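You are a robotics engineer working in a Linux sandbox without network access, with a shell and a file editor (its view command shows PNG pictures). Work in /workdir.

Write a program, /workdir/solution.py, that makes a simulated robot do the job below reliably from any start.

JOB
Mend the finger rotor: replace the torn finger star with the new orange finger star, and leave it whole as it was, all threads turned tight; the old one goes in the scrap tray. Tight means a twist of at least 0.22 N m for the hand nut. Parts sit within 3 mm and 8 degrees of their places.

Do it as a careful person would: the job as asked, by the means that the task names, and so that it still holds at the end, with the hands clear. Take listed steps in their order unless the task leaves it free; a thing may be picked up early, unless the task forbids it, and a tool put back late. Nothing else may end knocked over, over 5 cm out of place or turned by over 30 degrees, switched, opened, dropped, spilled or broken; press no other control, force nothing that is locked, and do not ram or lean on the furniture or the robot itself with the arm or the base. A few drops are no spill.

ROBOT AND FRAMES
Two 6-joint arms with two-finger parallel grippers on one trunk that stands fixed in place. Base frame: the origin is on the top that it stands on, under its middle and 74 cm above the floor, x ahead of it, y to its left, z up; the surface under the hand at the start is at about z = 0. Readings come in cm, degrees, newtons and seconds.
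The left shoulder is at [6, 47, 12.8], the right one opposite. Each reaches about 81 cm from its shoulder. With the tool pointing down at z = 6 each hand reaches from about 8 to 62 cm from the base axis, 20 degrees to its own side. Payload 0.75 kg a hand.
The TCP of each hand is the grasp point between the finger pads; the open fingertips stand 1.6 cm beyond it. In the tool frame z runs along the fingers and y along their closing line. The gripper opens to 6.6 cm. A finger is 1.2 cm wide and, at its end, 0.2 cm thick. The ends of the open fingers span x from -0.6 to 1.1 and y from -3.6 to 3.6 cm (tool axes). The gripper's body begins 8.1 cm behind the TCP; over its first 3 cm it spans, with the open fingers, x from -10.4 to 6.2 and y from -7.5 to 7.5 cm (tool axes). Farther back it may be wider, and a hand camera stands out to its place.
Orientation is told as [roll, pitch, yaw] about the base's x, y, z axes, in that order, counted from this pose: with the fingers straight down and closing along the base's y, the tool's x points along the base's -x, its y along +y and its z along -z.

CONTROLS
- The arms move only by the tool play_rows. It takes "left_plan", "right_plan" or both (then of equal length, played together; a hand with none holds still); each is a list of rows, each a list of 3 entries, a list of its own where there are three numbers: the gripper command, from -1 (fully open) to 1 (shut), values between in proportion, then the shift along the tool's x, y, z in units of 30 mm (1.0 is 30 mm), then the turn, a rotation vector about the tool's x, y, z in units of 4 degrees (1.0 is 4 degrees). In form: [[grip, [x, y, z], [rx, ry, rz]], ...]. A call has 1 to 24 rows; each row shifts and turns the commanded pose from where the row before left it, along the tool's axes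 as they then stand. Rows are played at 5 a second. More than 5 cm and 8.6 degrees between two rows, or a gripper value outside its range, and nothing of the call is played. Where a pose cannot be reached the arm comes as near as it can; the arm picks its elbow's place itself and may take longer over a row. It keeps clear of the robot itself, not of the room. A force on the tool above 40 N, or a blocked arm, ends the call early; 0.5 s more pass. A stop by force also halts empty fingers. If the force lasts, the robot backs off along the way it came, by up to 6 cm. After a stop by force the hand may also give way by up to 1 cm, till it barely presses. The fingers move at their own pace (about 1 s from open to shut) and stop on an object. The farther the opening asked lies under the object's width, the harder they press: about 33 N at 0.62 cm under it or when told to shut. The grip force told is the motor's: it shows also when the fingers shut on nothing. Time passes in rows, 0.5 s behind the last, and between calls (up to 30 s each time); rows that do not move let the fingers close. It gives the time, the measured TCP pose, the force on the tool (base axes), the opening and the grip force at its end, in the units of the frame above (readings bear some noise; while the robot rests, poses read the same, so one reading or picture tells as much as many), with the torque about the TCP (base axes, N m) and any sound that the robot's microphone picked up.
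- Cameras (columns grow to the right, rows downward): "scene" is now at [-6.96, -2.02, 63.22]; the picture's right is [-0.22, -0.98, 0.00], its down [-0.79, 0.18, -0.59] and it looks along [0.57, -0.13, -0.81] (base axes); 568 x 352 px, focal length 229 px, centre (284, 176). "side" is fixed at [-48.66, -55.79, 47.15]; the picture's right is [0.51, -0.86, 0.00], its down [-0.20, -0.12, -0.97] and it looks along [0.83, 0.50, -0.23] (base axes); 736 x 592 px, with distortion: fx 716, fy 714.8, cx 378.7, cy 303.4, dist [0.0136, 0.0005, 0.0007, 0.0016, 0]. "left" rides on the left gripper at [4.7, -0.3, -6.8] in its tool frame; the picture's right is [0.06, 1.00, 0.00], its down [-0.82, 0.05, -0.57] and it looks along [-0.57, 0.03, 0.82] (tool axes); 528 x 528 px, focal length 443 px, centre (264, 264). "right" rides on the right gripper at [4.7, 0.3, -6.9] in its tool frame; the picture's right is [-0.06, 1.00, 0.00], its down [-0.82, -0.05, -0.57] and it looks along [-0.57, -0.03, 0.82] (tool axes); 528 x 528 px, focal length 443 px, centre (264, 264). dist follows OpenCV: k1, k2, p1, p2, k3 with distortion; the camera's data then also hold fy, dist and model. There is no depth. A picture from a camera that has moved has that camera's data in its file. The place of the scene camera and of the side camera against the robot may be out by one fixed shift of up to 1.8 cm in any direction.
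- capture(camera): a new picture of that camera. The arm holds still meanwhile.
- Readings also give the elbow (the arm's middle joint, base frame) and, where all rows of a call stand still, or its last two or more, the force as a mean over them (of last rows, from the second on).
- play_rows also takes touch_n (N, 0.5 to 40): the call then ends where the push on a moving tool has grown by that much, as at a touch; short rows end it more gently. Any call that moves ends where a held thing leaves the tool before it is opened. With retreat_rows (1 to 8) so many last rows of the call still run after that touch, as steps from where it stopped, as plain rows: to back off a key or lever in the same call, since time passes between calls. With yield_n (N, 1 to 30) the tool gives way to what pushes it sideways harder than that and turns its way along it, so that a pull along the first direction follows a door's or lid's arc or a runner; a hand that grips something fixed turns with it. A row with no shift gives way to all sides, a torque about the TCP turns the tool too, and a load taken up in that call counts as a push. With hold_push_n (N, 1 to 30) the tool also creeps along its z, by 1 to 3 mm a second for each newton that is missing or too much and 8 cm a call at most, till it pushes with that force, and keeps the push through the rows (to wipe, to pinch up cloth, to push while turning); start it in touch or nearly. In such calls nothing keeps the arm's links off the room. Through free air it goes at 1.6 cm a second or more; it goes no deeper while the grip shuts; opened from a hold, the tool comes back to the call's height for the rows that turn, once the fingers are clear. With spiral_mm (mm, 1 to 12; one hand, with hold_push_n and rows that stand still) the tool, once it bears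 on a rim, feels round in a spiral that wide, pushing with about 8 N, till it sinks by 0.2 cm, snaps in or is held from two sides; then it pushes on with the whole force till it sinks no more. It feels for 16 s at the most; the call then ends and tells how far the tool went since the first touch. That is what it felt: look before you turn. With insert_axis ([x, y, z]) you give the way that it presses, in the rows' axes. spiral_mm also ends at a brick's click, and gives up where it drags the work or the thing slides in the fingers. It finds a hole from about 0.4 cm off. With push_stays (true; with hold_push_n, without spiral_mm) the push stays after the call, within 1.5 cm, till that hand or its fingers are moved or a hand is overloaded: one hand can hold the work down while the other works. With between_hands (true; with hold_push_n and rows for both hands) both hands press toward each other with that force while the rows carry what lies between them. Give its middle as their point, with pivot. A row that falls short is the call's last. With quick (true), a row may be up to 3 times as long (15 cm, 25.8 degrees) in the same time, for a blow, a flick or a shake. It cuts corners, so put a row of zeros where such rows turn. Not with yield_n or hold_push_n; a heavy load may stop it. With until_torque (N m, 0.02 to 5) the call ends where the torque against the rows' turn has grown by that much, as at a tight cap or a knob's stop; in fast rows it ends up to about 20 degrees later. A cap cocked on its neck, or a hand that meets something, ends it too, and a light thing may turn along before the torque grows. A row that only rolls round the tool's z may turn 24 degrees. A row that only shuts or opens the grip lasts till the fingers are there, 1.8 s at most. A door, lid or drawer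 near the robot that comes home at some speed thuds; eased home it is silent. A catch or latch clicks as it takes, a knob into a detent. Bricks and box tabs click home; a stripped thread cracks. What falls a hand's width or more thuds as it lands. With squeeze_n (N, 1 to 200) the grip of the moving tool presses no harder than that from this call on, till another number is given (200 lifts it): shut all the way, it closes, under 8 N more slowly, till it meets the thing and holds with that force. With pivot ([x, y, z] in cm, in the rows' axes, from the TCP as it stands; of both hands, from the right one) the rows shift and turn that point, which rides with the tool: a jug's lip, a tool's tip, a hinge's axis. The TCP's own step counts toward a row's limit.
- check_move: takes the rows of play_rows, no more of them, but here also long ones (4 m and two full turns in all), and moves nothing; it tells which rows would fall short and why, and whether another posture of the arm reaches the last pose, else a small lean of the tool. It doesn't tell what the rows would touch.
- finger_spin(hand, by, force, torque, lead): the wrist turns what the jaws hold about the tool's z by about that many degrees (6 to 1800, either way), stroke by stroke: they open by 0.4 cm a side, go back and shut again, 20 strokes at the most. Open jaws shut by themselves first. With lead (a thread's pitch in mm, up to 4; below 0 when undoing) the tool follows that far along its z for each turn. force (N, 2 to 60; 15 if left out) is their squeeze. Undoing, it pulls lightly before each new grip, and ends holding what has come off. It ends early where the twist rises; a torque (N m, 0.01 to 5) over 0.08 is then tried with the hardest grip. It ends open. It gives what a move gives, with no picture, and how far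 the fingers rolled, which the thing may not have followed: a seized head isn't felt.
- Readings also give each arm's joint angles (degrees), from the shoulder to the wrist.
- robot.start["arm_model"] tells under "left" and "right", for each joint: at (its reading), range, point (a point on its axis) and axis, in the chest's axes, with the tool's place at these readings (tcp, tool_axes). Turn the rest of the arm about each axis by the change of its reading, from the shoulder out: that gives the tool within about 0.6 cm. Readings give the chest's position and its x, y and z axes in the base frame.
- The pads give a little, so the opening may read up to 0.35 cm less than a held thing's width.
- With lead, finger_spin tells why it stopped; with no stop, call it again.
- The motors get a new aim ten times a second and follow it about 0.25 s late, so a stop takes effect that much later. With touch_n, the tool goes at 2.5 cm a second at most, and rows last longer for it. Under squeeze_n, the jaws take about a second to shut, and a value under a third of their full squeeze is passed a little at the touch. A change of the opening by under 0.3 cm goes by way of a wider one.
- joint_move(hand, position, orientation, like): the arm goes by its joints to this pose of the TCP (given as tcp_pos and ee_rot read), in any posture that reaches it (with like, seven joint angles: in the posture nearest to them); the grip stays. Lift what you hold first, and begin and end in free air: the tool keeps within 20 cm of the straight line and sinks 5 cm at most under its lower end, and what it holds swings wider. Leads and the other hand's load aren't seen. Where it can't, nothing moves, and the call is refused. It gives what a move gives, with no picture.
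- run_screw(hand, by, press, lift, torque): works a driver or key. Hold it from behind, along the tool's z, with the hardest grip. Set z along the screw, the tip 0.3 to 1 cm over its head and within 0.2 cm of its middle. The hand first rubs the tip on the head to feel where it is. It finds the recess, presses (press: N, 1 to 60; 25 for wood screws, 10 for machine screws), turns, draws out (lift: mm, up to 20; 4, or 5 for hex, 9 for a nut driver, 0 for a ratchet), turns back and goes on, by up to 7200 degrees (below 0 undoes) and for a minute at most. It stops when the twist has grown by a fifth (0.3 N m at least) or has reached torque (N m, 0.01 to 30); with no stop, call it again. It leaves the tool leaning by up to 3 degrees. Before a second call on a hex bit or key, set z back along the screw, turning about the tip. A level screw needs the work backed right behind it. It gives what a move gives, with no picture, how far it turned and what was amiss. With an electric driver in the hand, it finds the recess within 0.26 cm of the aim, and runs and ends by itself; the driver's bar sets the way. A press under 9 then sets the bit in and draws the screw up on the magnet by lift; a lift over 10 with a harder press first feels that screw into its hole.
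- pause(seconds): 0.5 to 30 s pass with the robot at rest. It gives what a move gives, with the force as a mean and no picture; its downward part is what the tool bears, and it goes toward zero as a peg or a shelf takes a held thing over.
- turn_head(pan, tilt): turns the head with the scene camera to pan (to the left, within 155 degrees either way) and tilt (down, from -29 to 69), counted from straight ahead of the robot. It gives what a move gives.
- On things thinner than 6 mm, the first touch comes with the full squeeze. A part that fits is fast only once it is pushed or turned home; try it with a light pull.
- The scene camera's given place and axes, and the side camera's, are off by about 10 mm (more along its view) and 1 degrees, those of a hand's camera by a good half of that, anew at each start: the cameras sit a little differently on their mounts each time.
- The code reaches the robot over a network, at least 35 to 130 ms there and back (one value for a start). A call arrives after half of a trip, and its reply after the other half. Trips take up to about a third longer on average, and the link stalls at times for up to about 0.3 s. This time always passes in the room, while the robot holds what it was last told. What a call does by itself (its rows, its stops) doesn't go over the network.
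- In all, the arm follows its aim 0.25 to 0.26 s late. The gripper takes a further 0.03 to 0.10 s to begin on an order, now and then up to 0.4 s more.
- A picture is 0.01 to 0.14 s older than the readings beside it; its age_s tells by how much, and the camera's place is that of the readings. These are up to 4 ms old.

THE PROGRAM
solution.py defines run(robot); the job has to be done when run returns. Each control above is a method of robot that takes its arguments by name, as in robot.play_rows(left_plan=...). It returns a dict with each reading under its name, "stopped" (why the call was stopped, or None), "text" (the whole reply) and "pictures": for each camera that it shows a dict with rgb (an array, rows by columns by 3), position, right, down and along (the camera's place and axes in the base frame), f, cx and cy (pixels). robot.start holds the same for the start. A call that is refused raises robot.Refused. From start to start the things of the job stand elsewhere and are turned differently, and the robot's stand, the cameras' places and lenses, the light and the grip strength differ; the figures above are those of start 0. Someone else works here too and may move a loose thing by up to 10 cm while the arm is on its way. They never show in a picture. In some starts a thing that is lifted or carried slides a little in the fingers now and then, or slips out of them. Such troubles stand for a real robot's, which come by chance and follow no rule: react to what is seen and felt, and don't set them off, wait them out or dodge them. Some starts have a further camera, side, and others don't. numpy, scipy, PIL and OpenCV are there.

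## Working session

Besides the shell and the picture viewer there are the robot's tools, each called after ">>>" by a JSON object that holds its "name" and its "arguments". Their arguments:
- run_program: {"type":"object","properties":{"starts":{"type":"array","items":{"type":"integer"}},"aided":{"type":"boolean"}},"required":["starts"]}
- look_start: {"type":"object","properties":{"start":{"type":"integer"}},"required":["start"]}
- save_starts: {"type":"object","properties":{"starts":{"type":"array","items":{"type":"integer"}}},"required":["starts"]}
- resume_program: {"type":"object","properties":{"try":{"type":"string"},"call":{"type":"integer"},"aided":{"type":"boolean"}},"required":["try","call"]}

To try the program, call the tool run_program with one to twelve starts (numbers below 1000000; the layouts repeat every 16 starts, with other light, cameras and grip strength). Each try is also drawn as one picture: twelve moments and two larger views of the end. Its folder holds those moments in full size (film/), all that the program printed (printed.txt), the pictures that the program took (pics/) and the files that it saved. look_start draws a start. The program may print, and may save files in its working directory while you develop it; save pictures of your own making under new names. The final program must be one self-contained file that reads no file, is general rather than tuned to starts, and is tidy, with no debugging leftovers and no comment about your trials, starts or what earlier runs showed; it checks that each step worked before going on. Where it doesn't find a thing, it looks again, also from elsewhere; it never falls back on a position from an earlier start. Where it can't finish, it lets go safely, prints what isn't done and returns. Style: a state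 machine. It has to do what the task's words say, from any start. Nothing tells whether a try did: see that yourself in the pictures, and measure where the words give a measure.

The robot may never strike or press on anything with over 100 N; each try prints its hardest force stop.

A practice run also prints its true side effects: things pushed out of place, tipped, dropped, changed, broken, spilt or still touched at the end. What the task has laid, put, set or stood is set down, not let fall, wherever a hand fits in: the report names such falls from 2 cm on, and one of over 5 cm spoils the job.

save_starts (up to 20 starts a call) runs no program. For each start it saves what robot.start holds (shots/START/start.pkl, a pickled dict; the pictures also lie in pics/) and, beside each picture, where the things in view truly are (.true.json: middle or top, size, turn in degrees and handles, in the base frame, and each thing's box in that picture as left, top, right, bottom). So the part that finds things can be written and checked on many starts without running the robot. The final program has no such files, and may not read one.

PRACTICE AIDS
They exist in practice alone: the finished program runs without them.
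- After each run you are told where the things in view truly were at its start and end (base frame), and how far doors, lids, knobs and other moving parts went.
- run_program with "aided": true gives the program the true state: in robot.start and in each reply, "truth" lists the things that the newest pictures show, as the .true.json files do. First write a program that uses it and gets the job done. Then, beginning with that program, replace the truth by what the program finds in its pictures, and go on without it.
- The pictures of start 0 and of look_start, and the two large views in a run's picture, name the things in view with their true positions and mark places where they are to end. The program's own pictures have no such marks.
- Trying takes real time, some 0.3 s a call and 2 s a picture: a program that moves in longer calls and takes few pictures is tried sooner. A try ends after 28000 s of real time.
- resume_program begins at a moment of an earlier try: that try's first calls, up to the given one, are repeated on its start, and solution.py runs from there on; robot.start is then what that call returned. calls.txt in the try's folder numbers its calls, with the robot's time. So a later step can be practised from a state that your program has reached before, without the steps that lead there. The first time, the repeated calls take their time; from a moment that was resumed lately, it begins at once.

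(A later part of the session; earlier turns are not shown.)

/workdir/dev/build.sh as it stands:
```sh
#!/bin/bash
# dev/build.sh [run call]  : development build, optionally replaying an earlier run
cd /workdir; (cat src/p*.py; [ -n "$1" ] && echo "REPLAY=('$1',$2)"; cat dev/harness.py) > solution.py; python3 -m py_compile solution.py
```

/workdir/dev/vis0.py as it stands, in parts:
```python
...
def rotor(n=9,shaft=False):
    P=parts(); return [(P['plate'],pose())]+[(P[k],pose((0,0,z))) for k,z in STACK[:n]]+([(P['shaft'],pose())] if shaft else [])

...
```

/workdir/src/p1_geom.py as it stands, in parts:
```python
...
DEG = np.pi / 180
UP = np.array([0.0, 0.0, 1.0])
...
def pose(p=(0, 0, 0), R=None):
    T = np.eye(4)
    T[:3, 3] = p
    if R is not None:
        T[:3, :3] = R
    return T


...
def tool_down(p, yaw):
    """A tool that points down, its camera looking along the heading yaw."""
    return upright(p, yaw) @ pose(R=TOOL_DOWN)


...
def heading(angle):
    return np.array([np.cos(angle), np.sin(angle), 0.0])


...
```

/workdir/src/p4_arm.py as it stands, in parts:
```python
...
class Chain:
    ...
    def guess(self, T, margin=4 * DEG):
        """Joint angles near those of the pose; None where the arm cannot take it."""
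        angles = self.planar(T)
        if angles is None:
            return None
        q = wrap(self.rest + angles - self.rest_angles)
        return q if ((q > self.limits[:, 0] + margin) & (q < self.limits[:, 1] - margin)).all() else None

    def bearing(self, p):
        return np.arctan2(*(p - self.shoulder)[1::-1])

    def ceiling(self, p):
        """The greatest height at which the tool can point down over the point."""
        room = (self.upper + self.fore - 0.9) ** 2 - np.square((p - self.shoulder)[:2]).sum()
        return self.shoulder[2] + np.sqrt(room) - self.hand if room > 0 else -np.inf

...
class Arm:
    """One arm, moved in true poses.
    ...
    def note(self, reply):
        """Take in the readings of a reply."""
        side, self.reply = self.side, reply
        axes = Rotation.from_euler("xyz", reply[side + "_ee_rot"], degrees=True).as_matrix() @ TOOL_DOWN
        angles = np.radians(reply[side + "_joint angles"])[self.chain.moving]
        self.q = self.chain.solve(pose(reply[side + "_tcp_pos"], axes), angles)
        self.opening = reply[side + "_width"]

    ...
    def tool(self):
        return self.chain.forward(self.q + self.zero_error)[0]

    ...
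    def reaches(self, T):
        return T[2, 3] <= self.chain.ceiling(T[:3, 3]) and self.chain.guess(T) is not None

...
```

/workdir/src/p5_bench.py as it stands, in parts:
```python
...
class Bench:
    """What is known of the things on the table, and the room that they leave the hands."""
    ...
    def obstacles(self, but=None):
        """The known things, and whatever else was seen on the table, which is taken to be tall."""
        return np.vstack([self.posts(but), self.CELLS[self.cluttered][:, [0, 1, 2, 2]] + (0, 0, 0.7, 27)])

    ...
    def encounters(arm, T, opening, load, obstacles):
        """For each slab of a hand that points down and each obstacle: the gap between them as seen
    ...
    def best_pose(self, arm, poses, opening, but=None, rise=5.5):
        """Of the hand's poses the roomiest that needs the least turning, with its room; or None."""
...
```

```bash
cd /workdir; cat src/p5_bench.py
```

```text
# -------------------------------------------------------------------- bench

STAR_REACH = 7.9
MENDED = ["new star", "spacer", "green star", "pressure ring", "hand nut"]
TORN = ["torn star"] + MENDED[1:]


class Bench:
    """What is known of the things on the table, and the room that they leave the hands."""
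    CELLS = grid(np.arange(-8, 62, 1.5), np.arange(-58, 58, 1.5), [0.0])

    def __init__(self, arms):
        self.arms, self.stack, self.loose = arms, list(TORN), {}
        self.rotor = self.tray = None
        self.cluttered = np.zeros(len(self.CELLS), bool)

    def posts(self, but=None):
        """The known things as upright cylinders: x, y, radius, top."""
        rows = [(0, 0, 5.5, 10), (0, 0, 3.5, 60)]
        rows += [(*arm.chain.shoulder[:2], *size) for arm in self.arms for size in ((13, 3), (9, 15))]
        star_seat = max([7.0] + [SEATS[name] for name in self.stack if KINDS[name].radius > 7])
        top = max([11.0] + [SEATS[name] + KINDS[name].height for name in self.stack])
        rows += [(*self.rotor[:2, 3], *size) for size in ((STAR_REACH, star_seat + 1.2), (2.4, top), (1.0, SHAFT_TOP))]
        rows += [(x, y, 1.5, 1.8) for x, y, _ in apply(self.rotor, Prism.lifted(rectangle(7.8, 11.7), 0))]
        for name, T in self.loose.items():
            if name != but and T is not None:
                kind = KINDS[name]
                rows += [(*T[:2, 3], min(kind.radius, 2.4), 3.0), (*T[:2, 3], kind.radius + 0.3, 2.2)]
        if self.tray is not None:
            rim = Prism.rim(rectangle(TRAY_SIDE - 0.4, TRAY_SIDE - 0.4))[0][::2]
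            rim = np.vstack([rim, rectangle(TRAY_SIDE - 1, TRAY_SIDE - 1)])
            rows += [(x, y, 0.3, TRAY_RIM) for x, y, _ in apply(self.tray, Prism.lifted(rim, 0))]
        return np.array(rows, float)

    def obstacles(self, but=None):
        """The known things, and whatever else was seen on the table, which is taken to be tall."""
        return np.vstack([self.posts(but), self.CELLS[self.cluttered][:, [0, 1, 2, 2]] + (0, 0, 0.7, 27)])

    def map_clutter(self, picture):
        """Note where the picture shows something other than bare table and known things."""
        balls = [(x, y, z, radius + 2) for x, y, radius, top in self.posts()
                 for z in np.arange(0, min(top, 50) + 1, 2.0)]
        if self.tray is not None:
            balls.append((*self.tray[:3, 3], 0.7 * TRAY_SIDE))
        for arm in self.arms:
            bones = arm.chain.bones(arm.q)
            balls += [(*p, 9) for a, b in zip(bones, bones[1:]) for p in np.linspace(a, b, 10)]
        grey = cv2.GaussianBlur(picture.rgb.mean(2), (0, 0), 1)
        busy = (np.hypot(*np.gradient(grey)) > 0.035) | (picture.tint != PALE)
        pixels = picture.project(self.CELLS)
        seen = picture.lookup(1 - blots(picture, np.array(balls)), pixels) > 0
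        self.cluttered[seen] = picture.lookup(cv2.dilate(busy.astype(np.uint8), np.ones((3, 3))), pixels)[seen] > 0

    @staticmethod
    def encounters(arm, T, opening, load, obstacles):
        """For each slab of a hand that points down and each obstacle: the gap between them as seen
        from above, and the height of the TCP at which the slab passes over the obstacle."""
        yaw, half = yaw_of(T), opening / 2
        # heading, back, front, half width, rounding, height of the underside above the TCP
        slabs = [(yaw, -1.4, 1.4, half + 1.5, 0, -Jaw.TIP), (yaw, -2.1, 2.6, half + 3, 0, 1.4),
                 (yaw, -7.5, 3.7, half + 4.5, 0, 4.7), (yaw, -9, 10.4, 7.5, 0, 8.1),
                 (arm.chain.bearing(T[:3, 3]), -25, 0, 0, 4.5, 15.5)]
        if load:
            slabs.append((yaw, 0, 0, 0, KINDS[load].radius + 0.2, -Jaw.TIP - KINDS[load].pinch))
        angle, back, front, width, rounding, rise = np.array(slabs).T[:, :, None]
        at = ((obstacles[:, :2] - T[:2, 3]) @ (1, 1j)) * np.exp(-1j * angle)
        gap = np.hypot(at.real - at.real.clip(back, front), (np.abs(at.imag) - width).clip(min=0))
        return gap - rounding - obstacles[:, 2], obstacles[:, 3] - rise

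    def elbow_room(self, arm, T, opening, but=None):
        """How near the hand in this pose comes to anything that it does not pass over."""
        gap, over = self.encounters(arm, T, opening, None, self.obstacles(but))
        return gap[over + 0.8 > T[2, 3]].min()

    def best_pose(self, arm, poses, opening, but=None, rise=5.5):
        """Of the hand's poses the roomiest that needs the least turning, with its room; or None."""
        rated = []
        for T in poses:
            if arm.reaches(T) and arm.reaches(shifted(T, rise * UP)):
                room = self.elbow_room(arm, T, opening, but)
                roll = arm.chain.guess(T)[5]
                rated.append((min(room, 4) - 0.2 * abs(roll - arm.q[5]) - 0.2 * abs(roll), room, T))
        return max(rated, key=lambda row: row[0])[1:] if rated else (-np.inf, None)

    def route(self, arm, goal):
        """Poses that take the hand across to over the goal, as low as things allow."""
        start, obstacles = arm.tool, self.obstacles()
        a, b = start[:3, 3], goal[:3, 3]
        rolled = (arm.chain.guess(goal, margin=0)[5] - arm.q[5]) * np.sign(arm.chain.axes[5, 2])
        about = rolled + arm.chain.bearing(b) - arm.chain.bearing(a)
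        swing = about + wrap(yaw_of(goal) - yaw_of(start) - about)
        lowest = 4 + Jaw.TIP + (KINDS[arm.load].pinch if arm.load else 0)
        aside = np.cross(UP, unit((b - a) * (1, 1, 0)))
        for margin, bow, turning in itertools.product((1.8, 0.4), (0, 8, -8, 16, -16), ((0, 1), (0.5, 1), (0, 0.5))):
            length = apart(start, goal) + 2 * abs(bow)
            u = np.linspace(0, 1, 2 + int(max(length / 1.5, abs(swing) / np.ptp(turning) / (7 * DEG))))
            points = a + np.outer(u, b - a) + np.outer(bow * np.sin(np.pi * u), aside)
            poses = [tool_down(p, yaw_of(start) + swing * k) for p, k in zip(points, np.interp(u, turning, (0, 1)))]
            floor = np.array([max(over[gap < margin], default=0) + min(margin, 1.5) for gap, over in (
                self.encounters(arm, T, arm.opening, arm.load, obstacles) for T in poses)])
            ceiling = np.array([arm.chain.ceiling(p) for p in points])
            ramp = (floor - 1.5 * (np.abs(u - u[:, None]) * max(length, 6) - 1.5).clip(min=0)).max(1)
            heights = np.minimum(np.maximum(np.maximum(ramp, points[:, 2]), lowest), ceiling)
            poses = [at_height(T, z) for T, z in zip(poses, heights)]
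            if (floor <= ceiling).all() and all(arm.chain.guess(T, margin=0) is not None for T in poses):
                return poses
        raise Trouble(f"the {arm.side} hand has no free way to {np.round(b, 1)}")

    def travel(self, arm, goal):
        arm.joints_for(goal)
        poses = self.route(arm, goal)
        if poses[0][2, 3] > arm.tool[2, 3] + 0.3:
            arm.move(poses[0], step=2)
        arm.glide(poses[1:])
        if poses[-1][2, 3] > goal[2, 3] + 0.05:
            arm.move(goal, step=2.5)

    def free_spot(self, name, arms, near):
        """A bare place for the part, at which each of the arms can grip it; or None."""
        kind, obstacles = KINDS[name], self.obstacles(name)
        spots = grid(np.arange(2, 56.0), np.arange(-44, 45.0), [0.0])
        spots = spots[[all(arm.chain.ceiling(p) > 9 for arm in arms) for p in spots]]
        room = (np.linalg.norm(spots[:, None, :2] - obstacles[:, :2], axis=2) - obstacles[:, 2]).min(1) - kind.radius
        wanted = 2.5 if kind.radius > 7 else 7.5
        cost = np.linalg.norm(spots - near, axis=1) + 12 * (wanted - room).clip(min=0)
        if self.tray is not None:
            room[np.abs(apply(inv(self.tray), spots)).max(1) < TRAY_SIDE / 2] = -1
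        for p in spots[room > 0.8][np.argsort(cost[room > 0.8])][:150]:
            grips = [tool_down(p + (kind.pinch + Jaw.TIP) * UP, yaw) for yaw in np.arange(12) * 30 * DEG]
            if all(sum(arm.reaches(T) and self.elbow_room(arm, T, open_for(name), name) > 2 for T in grips) > 2
                   for arm in arms):
                return p
        return None


def open_for(name):
    return min(KINDS[name].width + 2.0, Arm.FULL_OPENING)


def grips_on(name, T):
    """The tool poses in which the jaws can take a part that lies so."""
    kind = KINDS[name]
    return [T @ tool_down((kind.pinch + Jaw.TIP) * UP, yaw * DEG) for yaw in range(0, 360, 60 if kind.hexed else 20)]
```

```bash
cd /workdir; cat src/p6_job.py
```

```text
# ---------------------------------------------------------------------- job

ROUGH, FINE = spread(0.15, 0.2, 1.0, 1.5), spread(0.07, 0.25, 0.6, 1.0)
STROKE = 300 * DEG
TIGHTENING = 0.4


def measure(picture, name, T, sigma, blockers=()):
    """The fit of a part that lies about so."""
    kind = KINDS[name]
    return max((fit(picture, [(kind.shapes, pose())], T @ upright((0, 0, 0), yaw * DEG), sigma,
                    (14, 10, 7, 5, 3, 2, 2), blockers, kind.height / 2)
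                for yaw in ((0, -20, 20) if name == "hand nut" else (0,))), key=lambda found: found.quality)


class Job:
    """The state machine. Each state is a method that gives the next one."""

    def __init__(self, robot):
        self.robot, self.left, self.right = robot, Arm(robot, "left"), Arm(robot, "right")
        self.arms = [self.left, self.right]
        self.bench, self.scene_error = Bench(self.arms), pose()
        self.arm = self.part = None
        self.scrapped = self.tight = False
        self.nut_threaded, self.troubles = True, 0

    def run(self):
        state = self.survey
        while state:
            dbg('STATE', state.__name__, self.part, self.arm and self.arm.side)  #D
            try:
                state = state()
            except (Trouble, self.robot.Refused) as trouble:
                print(f"{state.__name__}: {trouble}")
                dbg('TROUBLE', trouble)  #D
                self.troubles += 1
                state = self.recover if self.troubles < 6 else None

    # ---- seeing

    def overview(self):
        shot = self.robot.capture(camera="scene")["pictures"]["scene"]
        return Picture(shot, self.scene_error @ Picture.told_pose(shot))

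    def sight_rotor(self, arm, picture):
        """The rotor's pose as this hand sees it."""
        bench = self.bench
        found = fit(picture, rotor_model(bench.stack), bench.rotor, spread(0.1, 0.1, 0.2, 0.3),
                    blockers=arm.blockers + [(SHAFT, bench.rotor)], height=17)
        dbg('rotor q %.2f' % found.quality, found.count, d6(found.pose @ pose(19 * UP), bench.rotor @ pose(19 * UP)))  #D
        return found.pose if found.quality > 0.5 else bench.rotor

    def sight_on_shaft(self, arm, picture, name, heights):
        """The fit of a part on the shaft, at about one of the heights."""
        blockers = arm.jaws + [(SHAFT, self.bench.rotor)]
        found = max((measure(picture, name, self.bench.rotor @ pose(z * UP), spread(0.1, 0.4, 2, 4), blockers)
                     for z in heights), key=lambda found: found.quality)
        dbg('on shaft', name, 'q %.2f' % found.quality, found.count, d6(found.pose, self.bench.rotor))  #D
        return found if found.quality > 0.45 else None

    def sight_on_table(self, arm, name, expected):
        """The part's pose in a new picture of this hand, or None."""
        bench, picture = self.bench, arm.look()
        blockers = arm.jaws + placed(rotor_model(bench.stack), bench.rotor) + [(SHAFT, bench.rotor)]
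        others = [T for other, T in bench.loose.items() if other != name and T is not None] + [bench.rotor]
        places = [expected] + [T for T in likely_places(picture, name, 2) if min(apart(T, S) for S in others) > 3]
        fits = [measure(picture, name, T, spread(0.6, 0.15, 1, 6), blockers) for T in places]
        found = max(fits, key=lambda found: found.quality * min(found.count, 40))
        dbg('on table', name, ['%.2f/%d' % (f.quality, f.count) for f in fits], p6(found.pose), tr(name))  #D
        return found.pose if found.quality > 0.4 and found.count > 30 else None

    def check_load(self, arm):
        """See how the load sits in the jaws. Gives the picture."""
        name = arm.load
        if abs(arm.opening - KINDS[name].width) > 0.7:
            raise Trouble(f"the {name} is not in the jaws")
        picture = arm.look()
        found = measure(picture, name, arm.tool @ arm.in_hand, spread(0.3, 0.3, 3, 3),
                        arm.jaws + [(SHAFT, self.bench.rotor)])
        dbg('in hand', name, 'q %.2f' % found.quality, found.count, d6(found.pose, arm.tool @ arm.in_hand), 'tilt %.1f' % (tilt_of(found.pose) / DEG), tr(name))  #D
        if found.quality < 0.3:
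            raise Trouble(f"the {name} is not seen in the jaws")
        arm.in_hand = inv(arm.tool) @ found.pose
        return picture

    # ---- handling

    def rest(self, arm):
        T = tool_down(at_height(pose(arm.chain.shoulder + (24, 0, 0)), 28)[:3, 3], 0)
        if apart(arm.tool, T) > 2:
            self.bench.travel(arm, T)

    def use(self, arm):
        """Have this arm work, and the other one stand aside."""
        self.arm = arm
        self.rest(self.right if arm is self.left else self.left)
        return arm

    def over_shaft(self, arm, poses):
        """Of the hand's poses the one that needs the least turning."""
        return min((T for T in poses if arm.reaches(T)), key=lambda T: abs(arm.chain.guess(T)[5] - arm.q[5] / 2))

    def close_on(self, arm, name, T, grip):
        """Go down round the part, which lies at T, and grip it."""
        arm.move(grip, step=1.2)
        arm.settle(grip, ROUGH, ahead=Jaw.TIP)
        arm.set_jaws(0)
        if abs(arm.opening - KINDS[name].width) > 0.7:
            arm.set_jaws(open_for(name))
            raise Trouble(f"the jaws missed the {name}")
        arm.load, arm.in_hand = name, inv(arm.tool) @ T

    def let_go(self, arm):
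        name, T = arm.load, arm.tool @ arm.in_hand
        arm.set_jaws(open_for(name))
        arm.load = None
        return T

    def lift_off_shaft(self, arm):
        rise = SHAFT_TOP + 1.5 - (arm.tool @ arm.in_hand)[2, 3]
        arm.move(shifted(arm.tool, rise * UP), step=0.9)
        self.check_load(arm)

    def set_down(self, arm, p, face=None):
        """Carry the load to the point and stand it there. Gives its pose."""
        bench, name = self.bench, arm.load
        carried = arm.tool @ arm.in_hand
        poses = [upright(p, yaw_of(carried) + yaw * DEG) @ inv(arm.in_hand) for yaw in range(0, 360, 15)]
        _, T = bench.best_pose(arm, poses, open_for(name))
        if T is None:
            raise Trouble(f"the {arm.side} hand cannot set the {name} down")
        place = T @ arm.in_hand
        bench.travel(arm, shifted(T, 4.2 * UP))
        self.check_load(arm)
        T = place @ inv(arm.in_hand)
        arm.move(shifted(T, 0.5 * UP), step=1.0)
        if arm.ease_down(T) > 0.8:
            raise Trouble(f"something is in the way of the {name}")
        place = self.let_go(arm)
        arm.move(shifted(T, 5.5 * UP), step=2)
        found = self.sight_on_table(arm, name, place)
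        bench.loose[name] = found
        if found is None:
            raise Trouble(f"the {name} is not where it was set down")
        return found

    def offer_to_shaft(self, arm):
        """Bring the load in line over the shaft. Gives the hand's pose that seats it."""
        bench, name = self.bench, arm.load
        kind, seat = KINDS[name], pose(SEATS[name] * UP)
        above = (SHAFT_TOP + 1.5 - SEATS[name]) * UP
        poses = [shifted(bench.rotor @ seat @ upright((0, 0, 0), yaw * DEG) @ inv(arm.in_hand), above)
                 for yaw in range(0, 360, 60)]
        T = self.over_shaft(arm, poses)
        if name == "hand nut":
            T = max((T for T in poses if arm.reaches(T)), key=lambda T: arm.chain.guess(T)[5])
        turned = inv(bench.rotor @ seat) @ shifted(T, -above) @ arm.in_hand
        bench.travel(arm, T)
        rotor = self.sight_rotor(arm, self.check_load(arm))
        T = rotor @ seat @ turned @ inv(arm.in_hand)
        near = shifted(T, above - 1.0 * UP)
        arm.move(near, step=0.6)
        arm.settle(near, FINE, ahead=Jaw.TIP + kind.pinch + 0.5)
        dbg('offered', d6(arm.tool @ arm.in_hand, rotor))  #D
        return T

    def nut_height(self, arm):
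        return (arm.tool @ arm.in_hand)[2, 3]

    def comes_off(self, arm):
        """Try the nut with a light pull."""
        held = arm.tool
        arm.move(shifted(held, 0.6 * UP))
        if arm.tool[2, 3] - held[2, 3] > 0.25:
            return True
        arm.move(held)
        return False

    def regrip_nut(self, arm, back):
        """Open, turn the hand back and grip the nut again."""
        rotor = self.bench.rotor
        nut = self.let_go(arm)
        nut = upright((*rotor[:2, 3], nut[2, 3]), yaw_of(nut))
        arm.roll(back)
        grip = tool_down(nut[:3, 3] + (KINDS["hand nut"].pinch + Jaw.TIP) * UP, yaw_of(arm.tool))
        arm.settle(grip, FINE, ahead=Jaw.TIP, tries=4)
        arm.set_jaws(0)
        if abs(arm.opening - KINDS["hand nut"].width) > 0.7:
            raise Trouble("the jaws missed the hand nut")
        arm.load, arm.in_hand = "hand nut", inv(arm.tool) @ nut

    # ---- states

    def survey(self):
        """Find the rotor in a picture of the whole table."""
        for pan, tilt in ((0, 60), (-20, 55), (20, 55)):
            self.robot.turn_head(pan=pan, tilt=tilt)
            found = find_rotor(self.overview(), self.bench.stack)
            if found:
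                self.bench.rotor = upright((*found.pose[:2, 3], 0), yaw_of(found.pose))
                self.robot.turn_head(pan=0, tilt=60)
                return self.calibrate
        raise Trouble("the rotor is not in sight")

    def calibrate(self):
        """Learn the arms' and cameras' errors from views of the jaws and of the rotor."""
        bench = self.bench
        calibration, model = Calibration(self.arms, bench.rotor), rotor_model(bench.stack)
        # distance from the rotor, height, and heading against the arm's own
        tours = ((self.right, ((16, 25, 0), (22, 11, 10), (11, 24.5, -45), (11, 24.5, 50))),
                 (self.left, ((16, 25, 0), (22, 11, -20), (7, 25, -80), (5, 24.5, 95), (6, 25, 7))))
        for arm, tour in tours:
            shot = self.robot.start["pictures"][arm.side]
            found = fit_mount(shot, arm.told_mount, self.robot.start[arm.side + "_width"])
            if found.quality < 0.5:
                raise Trouble(f"the {arm.side} jaws are not seen")
            calibration.add(arm, Picture(shot, arm.told_mount), found)
            self.use(arm)
            seen = 0
            for distance, height, aside in tour:
                yaw = arm.chain.bearing(bench.rotor[:3, 3]) + aside * DEG
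                T = tool_down(bench.rotor[:3, 3] - distance * heading(yaw) + height * UP, yaw)
                if not arm.reaches(T) or (height < 22 and not seen):
                    continue
                bench.travel(arm, T)
                picture, T = arm.look(), bench.rotor
                if not seen:
                    T = sweep(picture, model, T, grid(span(6, 0.5), span(6, 0.5), span(2, 2)), span(12, 4) * DEG, 3)[1]
                found = fit(picture, model, T, spread(2, 2, 4, 6), (20, 14, 10, 7, 5, 3, 2, 2), arm.jaws, 12)
                dbg('view q %.2f' % found.quality, found.count, d6(found.pose, bench.rotor))  #D
                if found.quality > 0.6:
                    calibration.add(arm, picture, found, 12)
                    bench.rotor, seen = calibration.rotor, seen + 1
            if seen < 3:
                raise Trouble(f"the {arm.side} hand does not see the rotor well")
        dbg('cal', p6(bench.rotor), [(a.zero_error / DEG, d6(a.mount, a.told_mount)) for a in self.arms], 'misfit %.1f' % np.abs(calibration.misfit(calibration.x)).max())  #D
        return self.map_table

    def map_table(self):
        """Find the new star, the tray and whatever else stands about."""
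        bench = self.bench
        for arm in self.arms:
            self.rest(arm)
        picture = self.overview()
        rough = find_rotor(picture, bench.stack)
        if rough is None:
            raise Trouble("the rotor is not in sight")
        found = fit(picture, rotor_model(bench.stack), upright(rough.pose[:3, 3], yaw_of(bench.rotor)),
                    spread(1.5, 1.5, 1, 1), (3, 2, 2), height=8)
        correction = bench.rotor @ inv(found.pose)
        self.scene_error, picture.camera = correction @ self.scene_error, correction @ picture.camera
        bench.tray = find_tray(picture)
        bench.loose["new star"] = next((T for T in likely_places(picture, "new star") if apart(T, bench.rotor) > 10), None)
        bench.map_clutter(picture)
        dbg('map', p6(bench.tray), p6(bench.loose['new star']), tr('new star'))  #D
        return self.choose

    def choose(self):
        """Decide which part is next."""
        bench = self.bench
        if "torn star" in bench.stack:
            self.part = bench.stack[-1]
            return self.unscrew if self.part == "hand nut" and self.nut_threaded else self.take_off
        torn = bench.loose.get("torn star")
        if not self.scrapped and (bench.stack or torn is None or self.grip_for(self.right, "torn star") is not None):
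            self.part = "torn star"
        elif bench.stack != MENDED:
            self.part = MENDED[len(bench.stack)]
        else:
            return self.finish if self.tight else self.tighten
        return self.search if bench.loose[self.part] is None else self.pick_up

    def grip_for(self, arm, name):
        room, grip = self.bench.best_pose(arm, grips_on(name, self.bench.loose[name]), open_for(name), name)
        return grip if room > 0.3 else None

    def grip_on_shaft(self, name, heights, choose):
        arm, bench = self.use(self.left), self.bench
        arm.set_jaws(open_for(name))
        above = (SHAFT_TOP + 4.7) * UP
        bench.travel(arm, choose([at_height(T, above[2]) for T in grips_on(name, bench.rotor)]))
        picture = arm.look()
        rotor, found = self.sight_rotor(arm, picture), self.sight_on_shaft(arm, picture, name, heights)
        if found is None:
            raise Trouble(f"the {name} is not seen on the shaft")
        T = upright((*rotor[:2, 3], found.pose[2, 3]), yaw_of(found.pose))
        grip = tool_down(T[:3, 3] + (KINDS[name].pinch + Jaw.TIP) * UP, yaw_of(arm.tool))
        if KINDS[name].radius > 7:
            grip = min(grips_on(name, T), key=lambda grip: abs(wrap(yaw_of(grip) - yaw_of(arm.tool))))
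        self.close_on(arm, name, T, grip)
        return arm

    def unscrew(self):
        """Turn the nut stroke by stroke till it comes off."""
        arm = self.left
        self.grip_on_shaft("hand nut", (18.4, 19.0, 19.6),
                           lambda poses: min((T for T in poses if arm.reaches(T)), key=lambda T: arm.chain.guess(T)[5]))
        for _ in range(14):
            arm.roll(min(STROKE, arm.chain.limits[5, 1] - 8 * DEG - arm.q[5]))
            dbg('nut at %.2f' % self.nut_height(arm))  #D
            if self.comes_off(arm):
                self.nut_threaded = False
                self.bench.stack.pop()
                self.lift_off_shaft(arm)
                return self.deliver
            self.regrip_nut(arm, -STROKE)
        raise Trouble("the hand nut does not come off")

    def take_off(self):
        """Draw the top part off the shaft."""
        arm = self.grip_on_shaft(self.part, (SEATS[self.part],), lambda poses: self.over_shaft(self.left, poses))
        self.bench.stack.pop()
        self.lift_off_shaft(arm)
        return self.deliver

    def pick_up(self):
        """Take the part from the table, looking again on the way."""
        bench, name = self.bench, self.part
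        arms = self.arms[::-1] if name == "torn star" else self.arms
        arm = next((arm for arm in arms if self.grip_for(arm, name) is not None), None)
        if arm is None:
            raise Trouble(f"no hand can get at the {name}")
        self.use(arm).set_jaws(open_for(name))
        for rise in (5.5, 2.6):
            expected, grip = bench.loose[name], self.grip_for(arm, name)
            if grip is None:
                return self.pick_up
            if rise > 3:
                bench.travel(arm, shifted(grip, rise * UP))
            else:
                arm.move(shifted(grip, rise * UP), step=1.5)
            bench.loose[name] = T = self.sight_on_table(arm, name, expected)
            if T is None:
                return self.search
            if apart(T, expected) > 1.5:
                return self.pick_up
        self.close_on(arm, name, T, min(grips_on(name, T), key=lambda grip: abs(wrap(yaw_of(grip) - yaw_of(arm.tool)))))
        del bench.loose[name]
        lacking = STAR_REACH + KINDS[name].radius + 0.6 - apart(T, bench.rotor)
        if lacking > 0:
            arm.move(shifted(arm.tool, 0.9 * UP), step=0.5)
            arm.move(shifted(arm.tool, lacking * unit((T - bench.rotor)[:3, 3] * (1, 1, 0))), step=0.8)
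        arm.move(shifted(arm.tool, 3.5 * UP), step=1.2)
        self.check_load(arm)
        return self.deliver

    def deliver(self):
        """Decide where the part in the hand goes."""
        if self.part == "torn star":
            return self.scrap if self.arm is self.right else self.hand_over
        if self.arm is self.right:
            return self.hand_over
        if "torn star" in self.bench.stack:
            return self.park
        return self.screw_on if self.part == "hand nut" else self.mount

    def park(self):
        bench, arm = self.bench, self.arm
        toward = unit((arm.chain.shoulder + (24, 0, 0) - bench.rotor[:3, 3]) * (1, 1, 0))
        spot = bench.free_spot(self.part, [arm], bench.rotor[:3, 3] + 14 * toward)
        if spot is None:
            raise Trouble(f"there is no free place for the {self.part}")
        self.set_down(arm, spot)
        return self.choose

    def hand_over(self):
        """Stand the part where the other hand can take it."""
        spot = self.bench.free_spot(self.part, self.arms, at_height(self.arm.tool, 0)[:3, 3])
        if spot is None:
            return self.park
        self.set_down(self.arm, spot)
        return self.choose

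    def scrap(self):
        """Lay the torn star in the tray."""
        bench, arm = self.bench, self.arm
        T = self.set_down(arm, bench.tray[:3, 3] + TRAY_FLOOR * UP)
        self.scrapped = True
        return self.choose

    def mount(self):
        """Slide the part down the shaft to its seat."""
        bench, arm, name = self.bench, self.arm, self.part
        T = self.offer_to_shaft(arm)
        arm.move(shifted(T, 0.4 * UP), step=0.5)
        held_up = arm.ease_down(T)
        dbg('held up %.2f' % held_up)  #D
        if held_up > 0.3:
            raise Trouble(f"the {name} does not go down to its seat")
        self.let_go(arm)
        arm.move(at_height(T, SHAFT_TOP + 4.2), step=2)
        found = self.sight_on_shaft(arm, arm.look(), name, (SEATS[name],))
        if found is None or abs(found.pose[2, 3] - SEATS[name]) > 0.25:
            raise Trouble(f"the {name} is not on its seat")
        bench.stack.append(name)
        return self.choose

    def screw_on(self):
        """Start the nut on its thread."""
        arm = self.arm
        T = self.offer_to_shaft(arm)
        start = shifted(T, (THREAD_TOP - SEATS["hand nut"]) * UP)
        arm.move(shifted(start, -0.1 * UP), step=0.2)
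        dbg('nut at %.2f' % self.nut_height(arm), d6(arm.tool @ arm.in_hand, self.bench.rotor))  #D
        arm.move(at_height(start, arm.tool[2, 3] - 0.25), step=0.15)
        dbg('nut at %.2f' % self.nut_height(arm), d6(arm.tool @ arm.in_hand, self.bench.rotor))  #D
        arm.look()  #D
        arm.roll(-min(STROKE, arm.q[5] - arm.chain.limits[5, 0] - 8 * DEG), step=12 * DEG)
        dbg('nut at %.2f' % self.nut_height(arm), d6(arm.tool @ arm.in_hand, self.bench.rotor))  #D
        arm.look(); dbg(tr('hand nut'))  #D
        if self.comes_off(arm):
            raise Trouble("the hand nut has not taken its thread")
        self.bench.stack.append("hand nut")
        return self.tighten

    def tighten(self):
        arm = self.arm
        for k in range(12):
            self.regrip_nut(arm, STROKE)
            if self.nut_height(arm) < 18.4 + .3:
                break
            arm.roll(-STROKE)
            arm.look(); dbg('nut at %.2f' % self.nut_height(arm), tr('hand nut'))  #D
        for j in range(4):
            for k in range(10):
                stopped = arm.roll(-30 * DEG, step=3 * DEG, until_torque=0.12)
                if stopped:
                    break
            arm.look(); dbg('nut at %.2f' % self.nut_height(arm), tr('hand nut'))  #D
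            if stopped: break
            self.regrip_nut(arm, STROKE)
        if arm.q[5] < -90 * DEG: self.regrip_nut(arm, STROKE / 2)
        for k in range(40):
            arm.roll(-2 * DEG)
            if k % 5 == 0: arm.look(); dbg(tr('hand nut'))  #D
        self.tight = True
        return self.finish

    def search(self):
        raise Trouble("lost")

    def recover(self):
        for arm in self.arms: arm.look()  #D
        self.overview()  #D
        return None

    def finish(self):
        if self.left.load: self.let_go(self.left)
        self.rest(self.left)


def run(robot):
    Job(robot).run()
```

```bash
cd /workdir; dev/build.sh; tail -3 solution.py
```

```text
def tr(name):
    n = {'new star': 'orange finger star', 'green star': 'green finger star', 'torn star': 'torn finger star'}.get(name, name)
    return [(t['centre'], t['yaw'], t['tilt']) for t in _log[-1][2].get('truth', []) if t['name'] == n and not (abs(t['centre'][0] - 23.5) < .2 and t['centre'][2] < 10.5 and t['centre'][2] > 4)]
```

>>> {"name": "run_program", "arguments": {"starts": [0,3], "aided": true}}

```text
start 0: the program ran to its end; ended at 9 s after 10 calls; force stops 0; side effects: none; picture: runs/009_start0/film.png
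truly, at the start (base frame, cm): orange finger star middle [23.5, 5.0, 4.2], turned -90.0 degrees; spacer middle [23.5, 5.0, 6.2], turned -90.0 degrees; green finger star middle [23.5, 5.0, 8.2], turned -90.0 degrees; spacer middle [23.5, 5.0, 10.2], turned -90.0 degrees; orange finger star middle [32.9, -9.0, 1.2], turned -157.0 degrees; spacer middle [23.5, 5.0, 14.2], turned -90.0 degrees; green finger star middle [23.5, 5.0, 16.2], turned -90.0 degrees; pressure ring middle [23.5, 5.0, 17.9], turned -90.0 degrees; hand nut middle [23.5, 5.0, 19.5], turned -90.0 degrees; torn finger star middle [23.5, 5.0, 12.2], turned -90.0 degrees; rotor scrap top [29.0, -35.0, 0.4], turned -90.0 degrees; scrap tray middle [29.0, -35.0, 1.8], turned -90.0 degrees; leaflet middle [60.2, -30.1, 13.3], turned -98.0 degrees
truly, at the end (base frame, cm): orange finger star middle [23.5, 5.0, 4.2], turned -90.0 degrees; spacer middle [23.5, 5.0, 6.2], turned -90.0 degrees; green finger star middle [23.5, 5.0, 8.2], turned -90.0 degrees; spacer middle [23.5, 5.0, 10.2], turned -90.0 degrees; orange finger star middle [32.9, -9.0, 1.2], turned -157.0 degrees; spacer middle [23.5, 5.0, 14.2], turned -90.0 degrees; green finger star middle [23.5, 5.0, 16.2], turned -90.0 degrees; pressure ring middle [23.5, 5.0, 17.9], turned -90.0 degrees; hand nut middle [23.5, 5.0, 19.5], turned -90.0 degrees; torn finger star middle [23.5, 5.0, 12.2], turned -90.0 degrees; rotor scrap top [29.0, -35.0, 0.4], turned -90.0 degrees; scrap tray middle [29.0, -35.0, 1.8], turned -90.0 degrees; leaflet middle [60.2, -30.1, 13.3], turned -98.0 degrees
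calibrate: the right hand has no free way to [14.1  0.2 24.5]

start 3: the program ran to its end; ended at 11 s after 10 calls; force stops 0; side effects: none; picture: runs/009_start3/film.png
truly, at the start (base frame, cm): orange finger star middle [23.5, 0.0, 4.2], turned -90.0 degrees; spacer middle [23.5, 0.0, 6.2], turned -90.0 degrees; green finger star middle [23.5, 0.0, 8.2], turned -90.0 degrees; spacer middle [23.5, 0.0, 10.2], turned -90.0 degrees; orange finger star middle [35.0, -6.8, 1.2], turned 69.0 degrees; spacer middle [23.5, 0.0, 14.2], turned -90.0 degrees; green finger star middle [23.5, 0.0, 16.2], turned -90.0 degrees; pressure ring middle [23.5, 0.0, 17.9], turned -90.0 degrees; hand nut middle [23.5, 0.0, 19.5], turned -90.0 degrees; torn finger star middle [23.5, 0.0, 12.2], turned -90.0 degrees; rotor scrap top [29.0, -40.0, 0.4], turned -90.0 degrees; scrap tray middle [29.0, -40.0, 1.8], turned -90.0 degrees; leaflet middle [63.1, -33.2, 13.3], turned -89.0 degrees
truly, at the end (base frame, cm): orange finger star middle [23.5, 0.0, 4.2], turned -90.0 degrees; spacer middle [23.5, 0.0, 6.2], turned -90.0 degrees; green finger star middle [23.5, 0.0, 8.2], turned -90.0 degrees; spacer middle [23.5, 0.0, 10.2], turned -90.0 degrees; orange finger star middle [35.0, -6.8, 1.2], turned 69.0 degrees; spacer middle [23.5, 0.0, 14.2], turned -90.0 degrees; green finger star middle [23.5, 0.0, 16.2], turned -90.0 degrees; pressure ring middle [23.5, 0.0, 17.9], turned -90.0 degrees; hand nut middle [23.5, 0.0, 19.5], turned -90.0 degrees; torn finger star middle [23.5, 0.0, 12.2], turned -90.0 degrees; rotor scrap top [29.0, -40.0, 0.4], turned -90.0 degrees; scrap tray middle [29.0, -40.0, 1.8], turned -90.0 degrees; leaflet middle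 [63.1, -33.2, 13.3], turned -89.0 degrees
calibrate: the right hand has no free way to [14.8 -4.4 24.5]
```

```bash
cd /workdir; cat runs/009_start0/notes.txt; cat dev/lib.py; cat dev/t11.py; cat dev/t7.py
```

```text
[0] STATE survey None None
[3] STATE calibrate None None
[4]    .  r 12  t 6.2 [17.73, -9.54, 24.81] [0.3, 0.3, 72.8] F [1.0, 1.2, 4.9] T [-0.26, 0.03, -0.02] w 6.6 0.1  
[5] view q 0.86 746 [ 0.45 -1.3  -0.22 -0.71  1.27  0.52]
[6]    .  r 7  t 8.7 [20.08, -17.01, 11.29] [1.1, 0.2, 81.2] F [3.4, 9.0, 0.0] T [-0.23, 0.13, -0.03] w 6.6 0.0  
[7] view q 0.96 301 [-0.09  0.19 -0.06 -0.02 -0.07  0.18]
[7] TROUBLE the right hand has no free way to [14.1  0.2 24.5]
[7] STATE recover None right
[10] real 23 s, cpu 2 s
import glob,pickle,sys,time
from PIL import Image
for _f in sorted(glob.glob('/workdir/src/p*.py')): exec(compile(open(_f).read(),_f,'exec'))
np.set_printoptions(precision=2, suppress=True, linewidth=200)
def d6(A, B): return difference(A, B) * [1, 1, 1, 1 / DEG, 1 / DEG, 1 / DEG]
def p6(T): return d6(T, pose())
def overlay(shot,pic,model,blockers=(),scale=2,col=(0,255,255),im=None):
    if im is None: im=cv2.resize(shot['rgb'],None,fx=scale,fy=scale,interpolation=cv2.INTER_CUBIC)
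    for uv in pic.project(outline(model,pic.eye,blockers)[0]):
        if np.abs(uv).max()<3000: cv2.circle(im,tuple(np.rint(((uv+0.5)*scale-0.5)*16).astype(int).tolist()),18,col,-1,cv2.LINE_AA,4)
    return im
def sheet(ims,cols,path):
    h=max(i.shape[0] for i in ims); w=max(i.shape[1] for i in ims); rows=-(-len(ims)//cols)
    out=np.zeros((rows*h,cols*w,3),np.uint8)
    for k,i in enumerate(ims): out[k//cols*h:k//cols*h+i.shape[0],k%cols*w:k%cols*w+i.shape[1]]=i
    Image.fromarray(out).save(path)
exec(open('/workdir/dev/lib.py').read())
class R: pass
ims=[]
for s in range(16):
    r=R(); r.start=d=pickle.load(open(f'shots/{s}/start.pkl','rb')); pic=Picture(d['pictures']['scene'])
    L,Rr=Arm(r,'left'),Arm(r,'right'); b=Bench([L,Rr])
    f=find_rotor(pic,TORN); rot=pose((23.5,0 if s==3 else 5,0))
    f2=fit(pic,rotor_model(TORN),shifted(rot,f.pose[:3,3]-rot[:3,3]),spread(1.5,1.5,1,1),(3,2,2),height=8)
    pic.camera=rot@inv(f2.pose)@pic.camera; b.rotor=rot; b.tray=find_tray(pic); b.loose['new star']=likely_places(pic,'new star')[0]
    t=time.time(); b.map_clutter(pic); t1=time.time()-t
    im=d['pictures']['scene']['rgb'].copy()
    for uv in pic.project(b.CELLS[b.cluttered]): cv2.circle(im,tuple(int(c) for c in uv),1,(255,0,255),-1)
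    t=time.time(); out=[]
    for n in TORN[::-1]:
        b.stack.pop()
        try: p=b.free_spot(n,[L,Rr] if n=='torn star' else [L],rot[:3,3]+[0,12,0])
        except Trouble as e: print(e); continue
        b.loose[n]=pose(p); out.append(p[:2].tolist())
        for uv in pic.project(p+Prism.lifted(circle(KINDS[n].radius),0)): cv2.circle(im,tuple(int(c) for c in uv),0,(0,255,255),-1)
    t2=time.time()-t
    rooms=[]
    for n,arm in (('torn star',L),('torn star',Rr),('new star',Rr),('new star',L)):
        room,T=b.best_pose(arm,grips_on(n,b.loose[n]),open_for(n),n); rooms.append((round(room,1),None if T is None else round(yaw_of(T)/DEG)))
    print(s,b.tray[:2,3],out,rooms,'%.1f %.1f'%(t1,t2)); ims.append(im)
sheet(ims,4,'v/a.png')
exec(open('/workdir/dev/lib.py').read())
log=pickle.load(open('runs/008_start0/log.pkl','rb')); views=pickle.load(open('runs/008_start0/views.pkl','rb')); ze,mount,rotor=pickle.load(open('runs/008_start0/cal.pkl','rb'))
def whole(names): return ROTOR_FOOT + [(KINDS[n].shapes, pose((0,0,SEATS[n]))) for n in names]
from scipy.optimize import minimize_scalar
def score(pic,model,bl,sel=None):
    P,G,O,K=outline(model,pic.eye,bl); uv,t,n=pic.directions(P,G,O); k=pic.within(uv,4)
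    if not k.any(): return 0
    off,w=pic.nearest_edges(uv[k],t[k],n[k],K[k]*0,3); return (w*np.exp(-.5*(off/.7)**2)).sum()/k.sum()
ims=[]
for i,cam,tool,op,stack,held in views:
    shot=log[i][2]['pictures']['left']; pic=Picture(shot,cam); bl=[(jaws(op),tool)]
    if held:
        K=KINDS[held]; T=tool@pose(R=TOOL_DOWN)@pose((0,0,-1.6-K.pinch))
        f=fit(pic,[(K.shapes,pose())],T,spread(.3,.3,3,3),(14,10,7,5,3,2,2),bl,K.height/2)
        res=[]
        for b in np.arange(1.6,2.2,.01):
            sh=Prism(circle(5),K.height-.01,K.height,ANY,hexagon(b) if K.hexed else circle(b/2,24))
            p,n=sh.rim(sh.bore); P=apply(f.pose,sh.lifted(p,K.height)); O=sh.lifted(n,0)@f.pose[:3,:3].T
            uv,t,nn=pic.directions(P,np.cross(f.pose[:3,2],O),O); off,w=pic.nearest_edges(uv,t,nn,np.zeros(len(P),int),3); res.append(((w*np.exp(-.5*(off/.8)**2)).sum(),b))
        print(i,held,'q %.2f'%f.quality,d6(inv(T)@f.pose,pose()),'sd',np.sqrt(np.diag(f.covariance))*[1,1,1,57,57,57],'bore %.2f'%max(res)[1],'z %.2f'%f.pose[2,3])
    elif tool[2,3]>12:
        f=fit(pic,whole(stack),rotor,spread(.15,.15,.3,.3),blockers=bl,height=15)
        print(i,stack[-1:] ,'q %.2f'%f.quality,d6(f.pose@pose(18*UP),rotor@pose(18*UP)))
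        if len(stack)<=2 and len(ims)<6 and i>176:
            sh=[Prism(hexagon(1.6),11,17.1,ANY),Prism(hexagon(1.2),17.1,17.9,ANY,crease=True),Prism(circle(.6,24),17.9,19.7,ANY,crease=True)]
            ims.append(overlay(shot,pic,[(sh,f.pose)],(),3)[:,450:1150])
sheet(ims,6,'v/a.png')
```

```bash
cd /workdir; cat > dev/t12.py <<'E'
exec(open('/workdir/dev/lib.py').read())
log=pickle.load(open('runs/009_start0/log.pkl','rb'))
class R: pass
r=R(); r.start=log[0][2]
L,A=Arm(r,'left'),Arm(r,'right'); b=Bench([L,A]); b.rotor=pose((23.5,5,0))
A.note(log[6][2]); print(A.tool[:3,3],A.q/DEG, A.chain.upper,A.chain.fore,A.chain.hand, A.chain.limits/DEG)
yaw=A.chain.bearing(b.rotor[:3,3])-45*DEG
T=tool_down(b.rotor[:3,3]-11*heading(yaw)+24.5*UP,yaw); print(T[:3,3],A.chain.ceiling(T[:3,3]),A.chain.guess(T)/DEG)
obs=b.obstacles()
for S in (A.tool,T):
    gap,over=b.encounters(A,S,6.6,None,obs)
    for i,j in zip(*np.where(gap<1.8)): print(i,obs[j],gap[i,j],over[i,j])
    print()
E
python3 dev/t12.py
```

```text
[ 20.08 -17.01  11.29] [ 64.26  -0.53 113.26   1.06  67.82 -17.41] 30.592183642231227 29.99758990319056 19.98106353525758 [[-175.  175.]
 [-104.   70.]
 [   2.  178.]
 [-175.  175.]
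 [-105.  126.]
 [-175.  175.]]
[13.65  0.11 24.5 ] 28.63185569419684 [ 80.77  26.46  49.11  -0.03 104.45  54.29]
4 [  5.98 -47.02  13.     3.  ] -9.341018559179602 -12.5
4 [  5.98 -47.02   9.    15.  ] -5.341018559179602 -0.5

0 [23.5  5.   7.9 16.2] 1.6999999999999975 17.8
1 [23.5  5.   7.9 16.2] 0.4999999999999982 14.799999999999999
1 [19.6  -0.85  1.5   1.8 ] 0.8062942613720518 0.40000000000000013
2 [ 0.   0.   5.5 10. ] -0.7264302668707856 5.3
2 [ 0.   0.   3.5 60. ] 1.2735697331292144 55.3
2 [23.5  5.   7.9 16.2] -0.6000000000000023 11.5
2 [19.6  -0.85  1.5   1.8 ] -0.29370573862794824 -2.9000000000000004
3 [ 0.   0.   5.5 10. ] -2.2264302668707856 1.9000000000000004
3 [ 0.   0.   3.5 60. ] -0.2264302668707856 51.9
3 [23.5  5.   7.9 16.2] -7.3000000000000025 8.1
3 [23.5  5.   2.4 20.7] -1.800000000000002 12.6
3 [23.5  5.   1.  19.8] -0.40000000000000213 11.700000000000001
3 [19.6  10.85  1.5   1.8 ] -1.5 -6.3
3 [19.6  -0.85  1.5   1.8 ] -1.5 -6.3
3 [27.4  -0.85  1.5   1.8 ] -0.006475705856633596 -6.3
4 [23.5  5.   7.9 16.2] -1.4000000000000004 0.6999999999999993
4 [19.6  -0.85  1.5   1.8 ] 0.030835244821827423 -13.7
```

```bash
cd /workdir; python3 - <<'E'
import re
p='src/p5_bench.py'; s=open(p).read()
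s=s.replace("""(yaw, -7.5, 3.7, half + 4.5, 0, 4.7), (yaw, -9, 10.4, 7.5, 0, 8.1),""","""(yaw, -3, 3.7, half + 4.5, 0, 4.7), (yaw, -8.5, 0, 3, 0, 4.7), (yaw, -6.2, 10.4, 7.5, 0, 8.1),""")
open(p,'w').write(s)
p='src/p6_job.py'; s=open(p).read()
s=s.replace("""if not arm.reaches(T) or (height < 22 and not seen):""","""if bench.best_pose(arm, [T], arm.opening, rise=0)[0] < 0.5 or (height < 22 and not seen):""")
open(p,'w').write(s)
E
python3 dev/t12.py | tail -18; dev/build.sh
```

```text
0 [23.5  5.   7.9 16.2] 1.6999999999999975 17.8
1 [23.5  5.   7.9 16.2] 0.4999999999999982 14.799999999999999
1 [19.6  -0.85  1.5   1.8 ] 0.8062942613720518 0.40000000000000013
2 [23.5  5.   7.9 16.2] -0.6000000000000023 11.5
2 [19.6  -0.85  1.5   1.8 ] -0.29370573862794824 -2.9000000000000004
3 [ 0.   0.   5.5 10. ] -0.7004282725290238 5.3
3 [ 0.   0.   3.5 60. ] 1.2995717274709762 55.3
4 [ 0.   0.   5.5 10. ] 0.5735697331292142 1.9000000000000004
4 [23.5  5.   7.9 16.2] -7.3000000000000025 8.1
4 [23.5  5.   2.4 20.7] -1.800000000000002 12.6
4 [23.5  5.   1.  19.8] -0.40000000000000213 11.700000000000001
4 [19.6  10.85  1.5   1.8 ] -1.5 -6.3
4 [19.6  -0.85  1.5   1.8 ] -1.5 -6.3
4 [27.4  -0.85  1.5   1.8 ] -0.006475705856633596 -6.3
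5 [23.5  5.   7.9 16.2] -1.4000000000000004 0.6999999999999993
5 [19.6  -0.85  1.5   1.8 ] 0.030835244821827423 -13.7
```

>>> {"name": "run_program", "arguments": {"starts": [0,3], "aided": true}}

```text
start 0: the program ran to its end; ended at 471 s after 328 calls; force stops 0; side effects: rotor nut is still touched; picture: runs/010_start0/film.png
truly, at the start (base frame, cm): orange finger star middle [23.5, 5.0, 4.2], turned -90.0 degrees; spacer middle [23.5, 5.0, 6.2], turned -90.0 degrees; green finger star middle [23.5, 5.0, 8.2], turned -90.0 degrees; spacer middle [23.5, 5.0, 10.2], turned -90.0 degrees; orange finger star middle [32.9, -9.0, 1.2], turned -157.0 degrees; spacer middle [23.5, 5.0, 14.2], turned -90.0 degrees; green finger star middle [23.5, 5.0, 16.2], turned -90.0 degrees; pressure ring middle [23.5, 5.0, 17.9], turned -90.0 degrees; hand nut middle [23.5, 5.0, 19.5], turned -90.0 degrees; torn finger star middle [23.5, 5.0, 12.2], turned -90.0 degrees; rotor scrap top [29.0, -35.0, 0.4], turned -90.0 degrees; scrap tray middle [29.0, -35.0, 1.8], turned -90.0 degrees; leaflet middle [60.2, -30.1, 13.3], turned -98.0 degrees
truly, at the end (base frame, cm): orange finger star middle [23.5, 5.0, 4.2], turned -90.0 degrees; spacer middle [23.5, 5.0, 6.2], turned -90.0 degrees; green finger star middle [23.5, 5.0, 8.2], turned -90.0 degrees; spacer middle [23.5, 5.0, 10.2], turned -90.0 degrees; orange finger star middle [23.5, 5.0, 12.2], turned -150.0 degrees; spacer middle [23.6, 5.0, 14.1], turned -101.0 degrees; green finger star middle [23.5, 4.9, 16.1], turned -30.0 degrees; pressure ring middle [23.5, 5.0, 17.8], turned -122.0 degrees; hand nut middle [23.5, 5.0, 20.6], turned 90.0 degrees; torn finger star middle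 [29.0, -35.1, 1.6], turned -165.0 degrees; rotor scrap top [29.0, -35.0, 0.4], turned -90.0 degrees; scrap tray middle [29.0, -35.0, 1.8], turned -90.0 degrees; filter screen middle [44.5, -55.0, 2.9], turned -98.0 degrees; leaflet middle [60.2, -30.1, 13.3], turned -98.0 degrees
solution.py:64: RuntimeWarning: invalid value encountered in matmul
  return pose(d) @ T
screw_on: the rows must be a list of 1 to 24 entries

start 3: the program ran to its end; ended at 295 s after 187 calls; force stops 0; side effects: none; picture: runs/010_start3/film.png
truly, at the start (base frame, cm): orange finger star middle [23.5, 0.0, 4.2], turned -90.0 degrees; spacer middle [23.5, 0.0, 6.2], turned -90.0 degrees; green finger star middle [23.5, 0.0, 8.2], turned -90.0 degrees; spacer middle [23.5, 0.0, 10.2], turned -90.0 degrees; orange finger star middle [35.0, -6.8, 1.2], turned 69.0 degrees; spacer middle [23.5, 0.0, 14.2], turned -90.0 degrees; green finger star middle [23.5, 0.0, 16.2], turned -90.0 degrees; pressure ring middle [23.5, 0.0, 17.9], turned -90.0 degrees; hand nut middle [23.5, 0.0, 19.5], turned -90.0 degrees; torn finger star middle [23.5, 0.0, 12.2], turned -90.0 degrees; rotor scrap top [29.0, -40.0, 0.4], turned -90.0 degrees; scrap tray middle [29.0, -40.0, 1.8], turned -90.0 degrees; leaflet middle [63.1, -33.2, 13.3], turned -89.0 degrees
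truly, at the end (base frame, cm): orange finger star middle [23.5, 0.0, 4.2], turned -90.0 degrees; spacer middle [23.5, 0.0, 6.2], turned -90.0 degrees; green finger star middle [23.5, 0.0, 8.2], turned -90.0 degrees; spacer middle [23.5, 0.0, 10.2], turned -90.0 degrees; orange finger star middle [35.0, -6.8, 1.2], turned 69.0 degrees; spacer middle [21.3, 27.8, 0.8], turned -75.0 degrees; green finger star middle [39.0, 11.7, 1.2], turned -30.0 degrees; pressure ring middle [14.9, 16.8, 0.5], turned 180.0 degrees; hand nut middle [28.1, 17.6, 1.2], turned 11.0 degrees; torn finger star middle [34.3, 29.6, 1.2], turned -60.0 degrees; rotor scrap top [29.0, -40.0, 0.4], turned -90.0 degrees; scrap tray middle [29.0, -40.0, 1.8], turned -90.0 degrees; filter screen middle [44.5, -60.0, 2.9], turned -98.0 degrees; grease box middle [65.0, 44.0, 3.5], turned -84.0 degrees; leaflet middle [63.1, -33.2, 13.3], turned -89.0 degrees
pick_up: no hand can get at the new star
```

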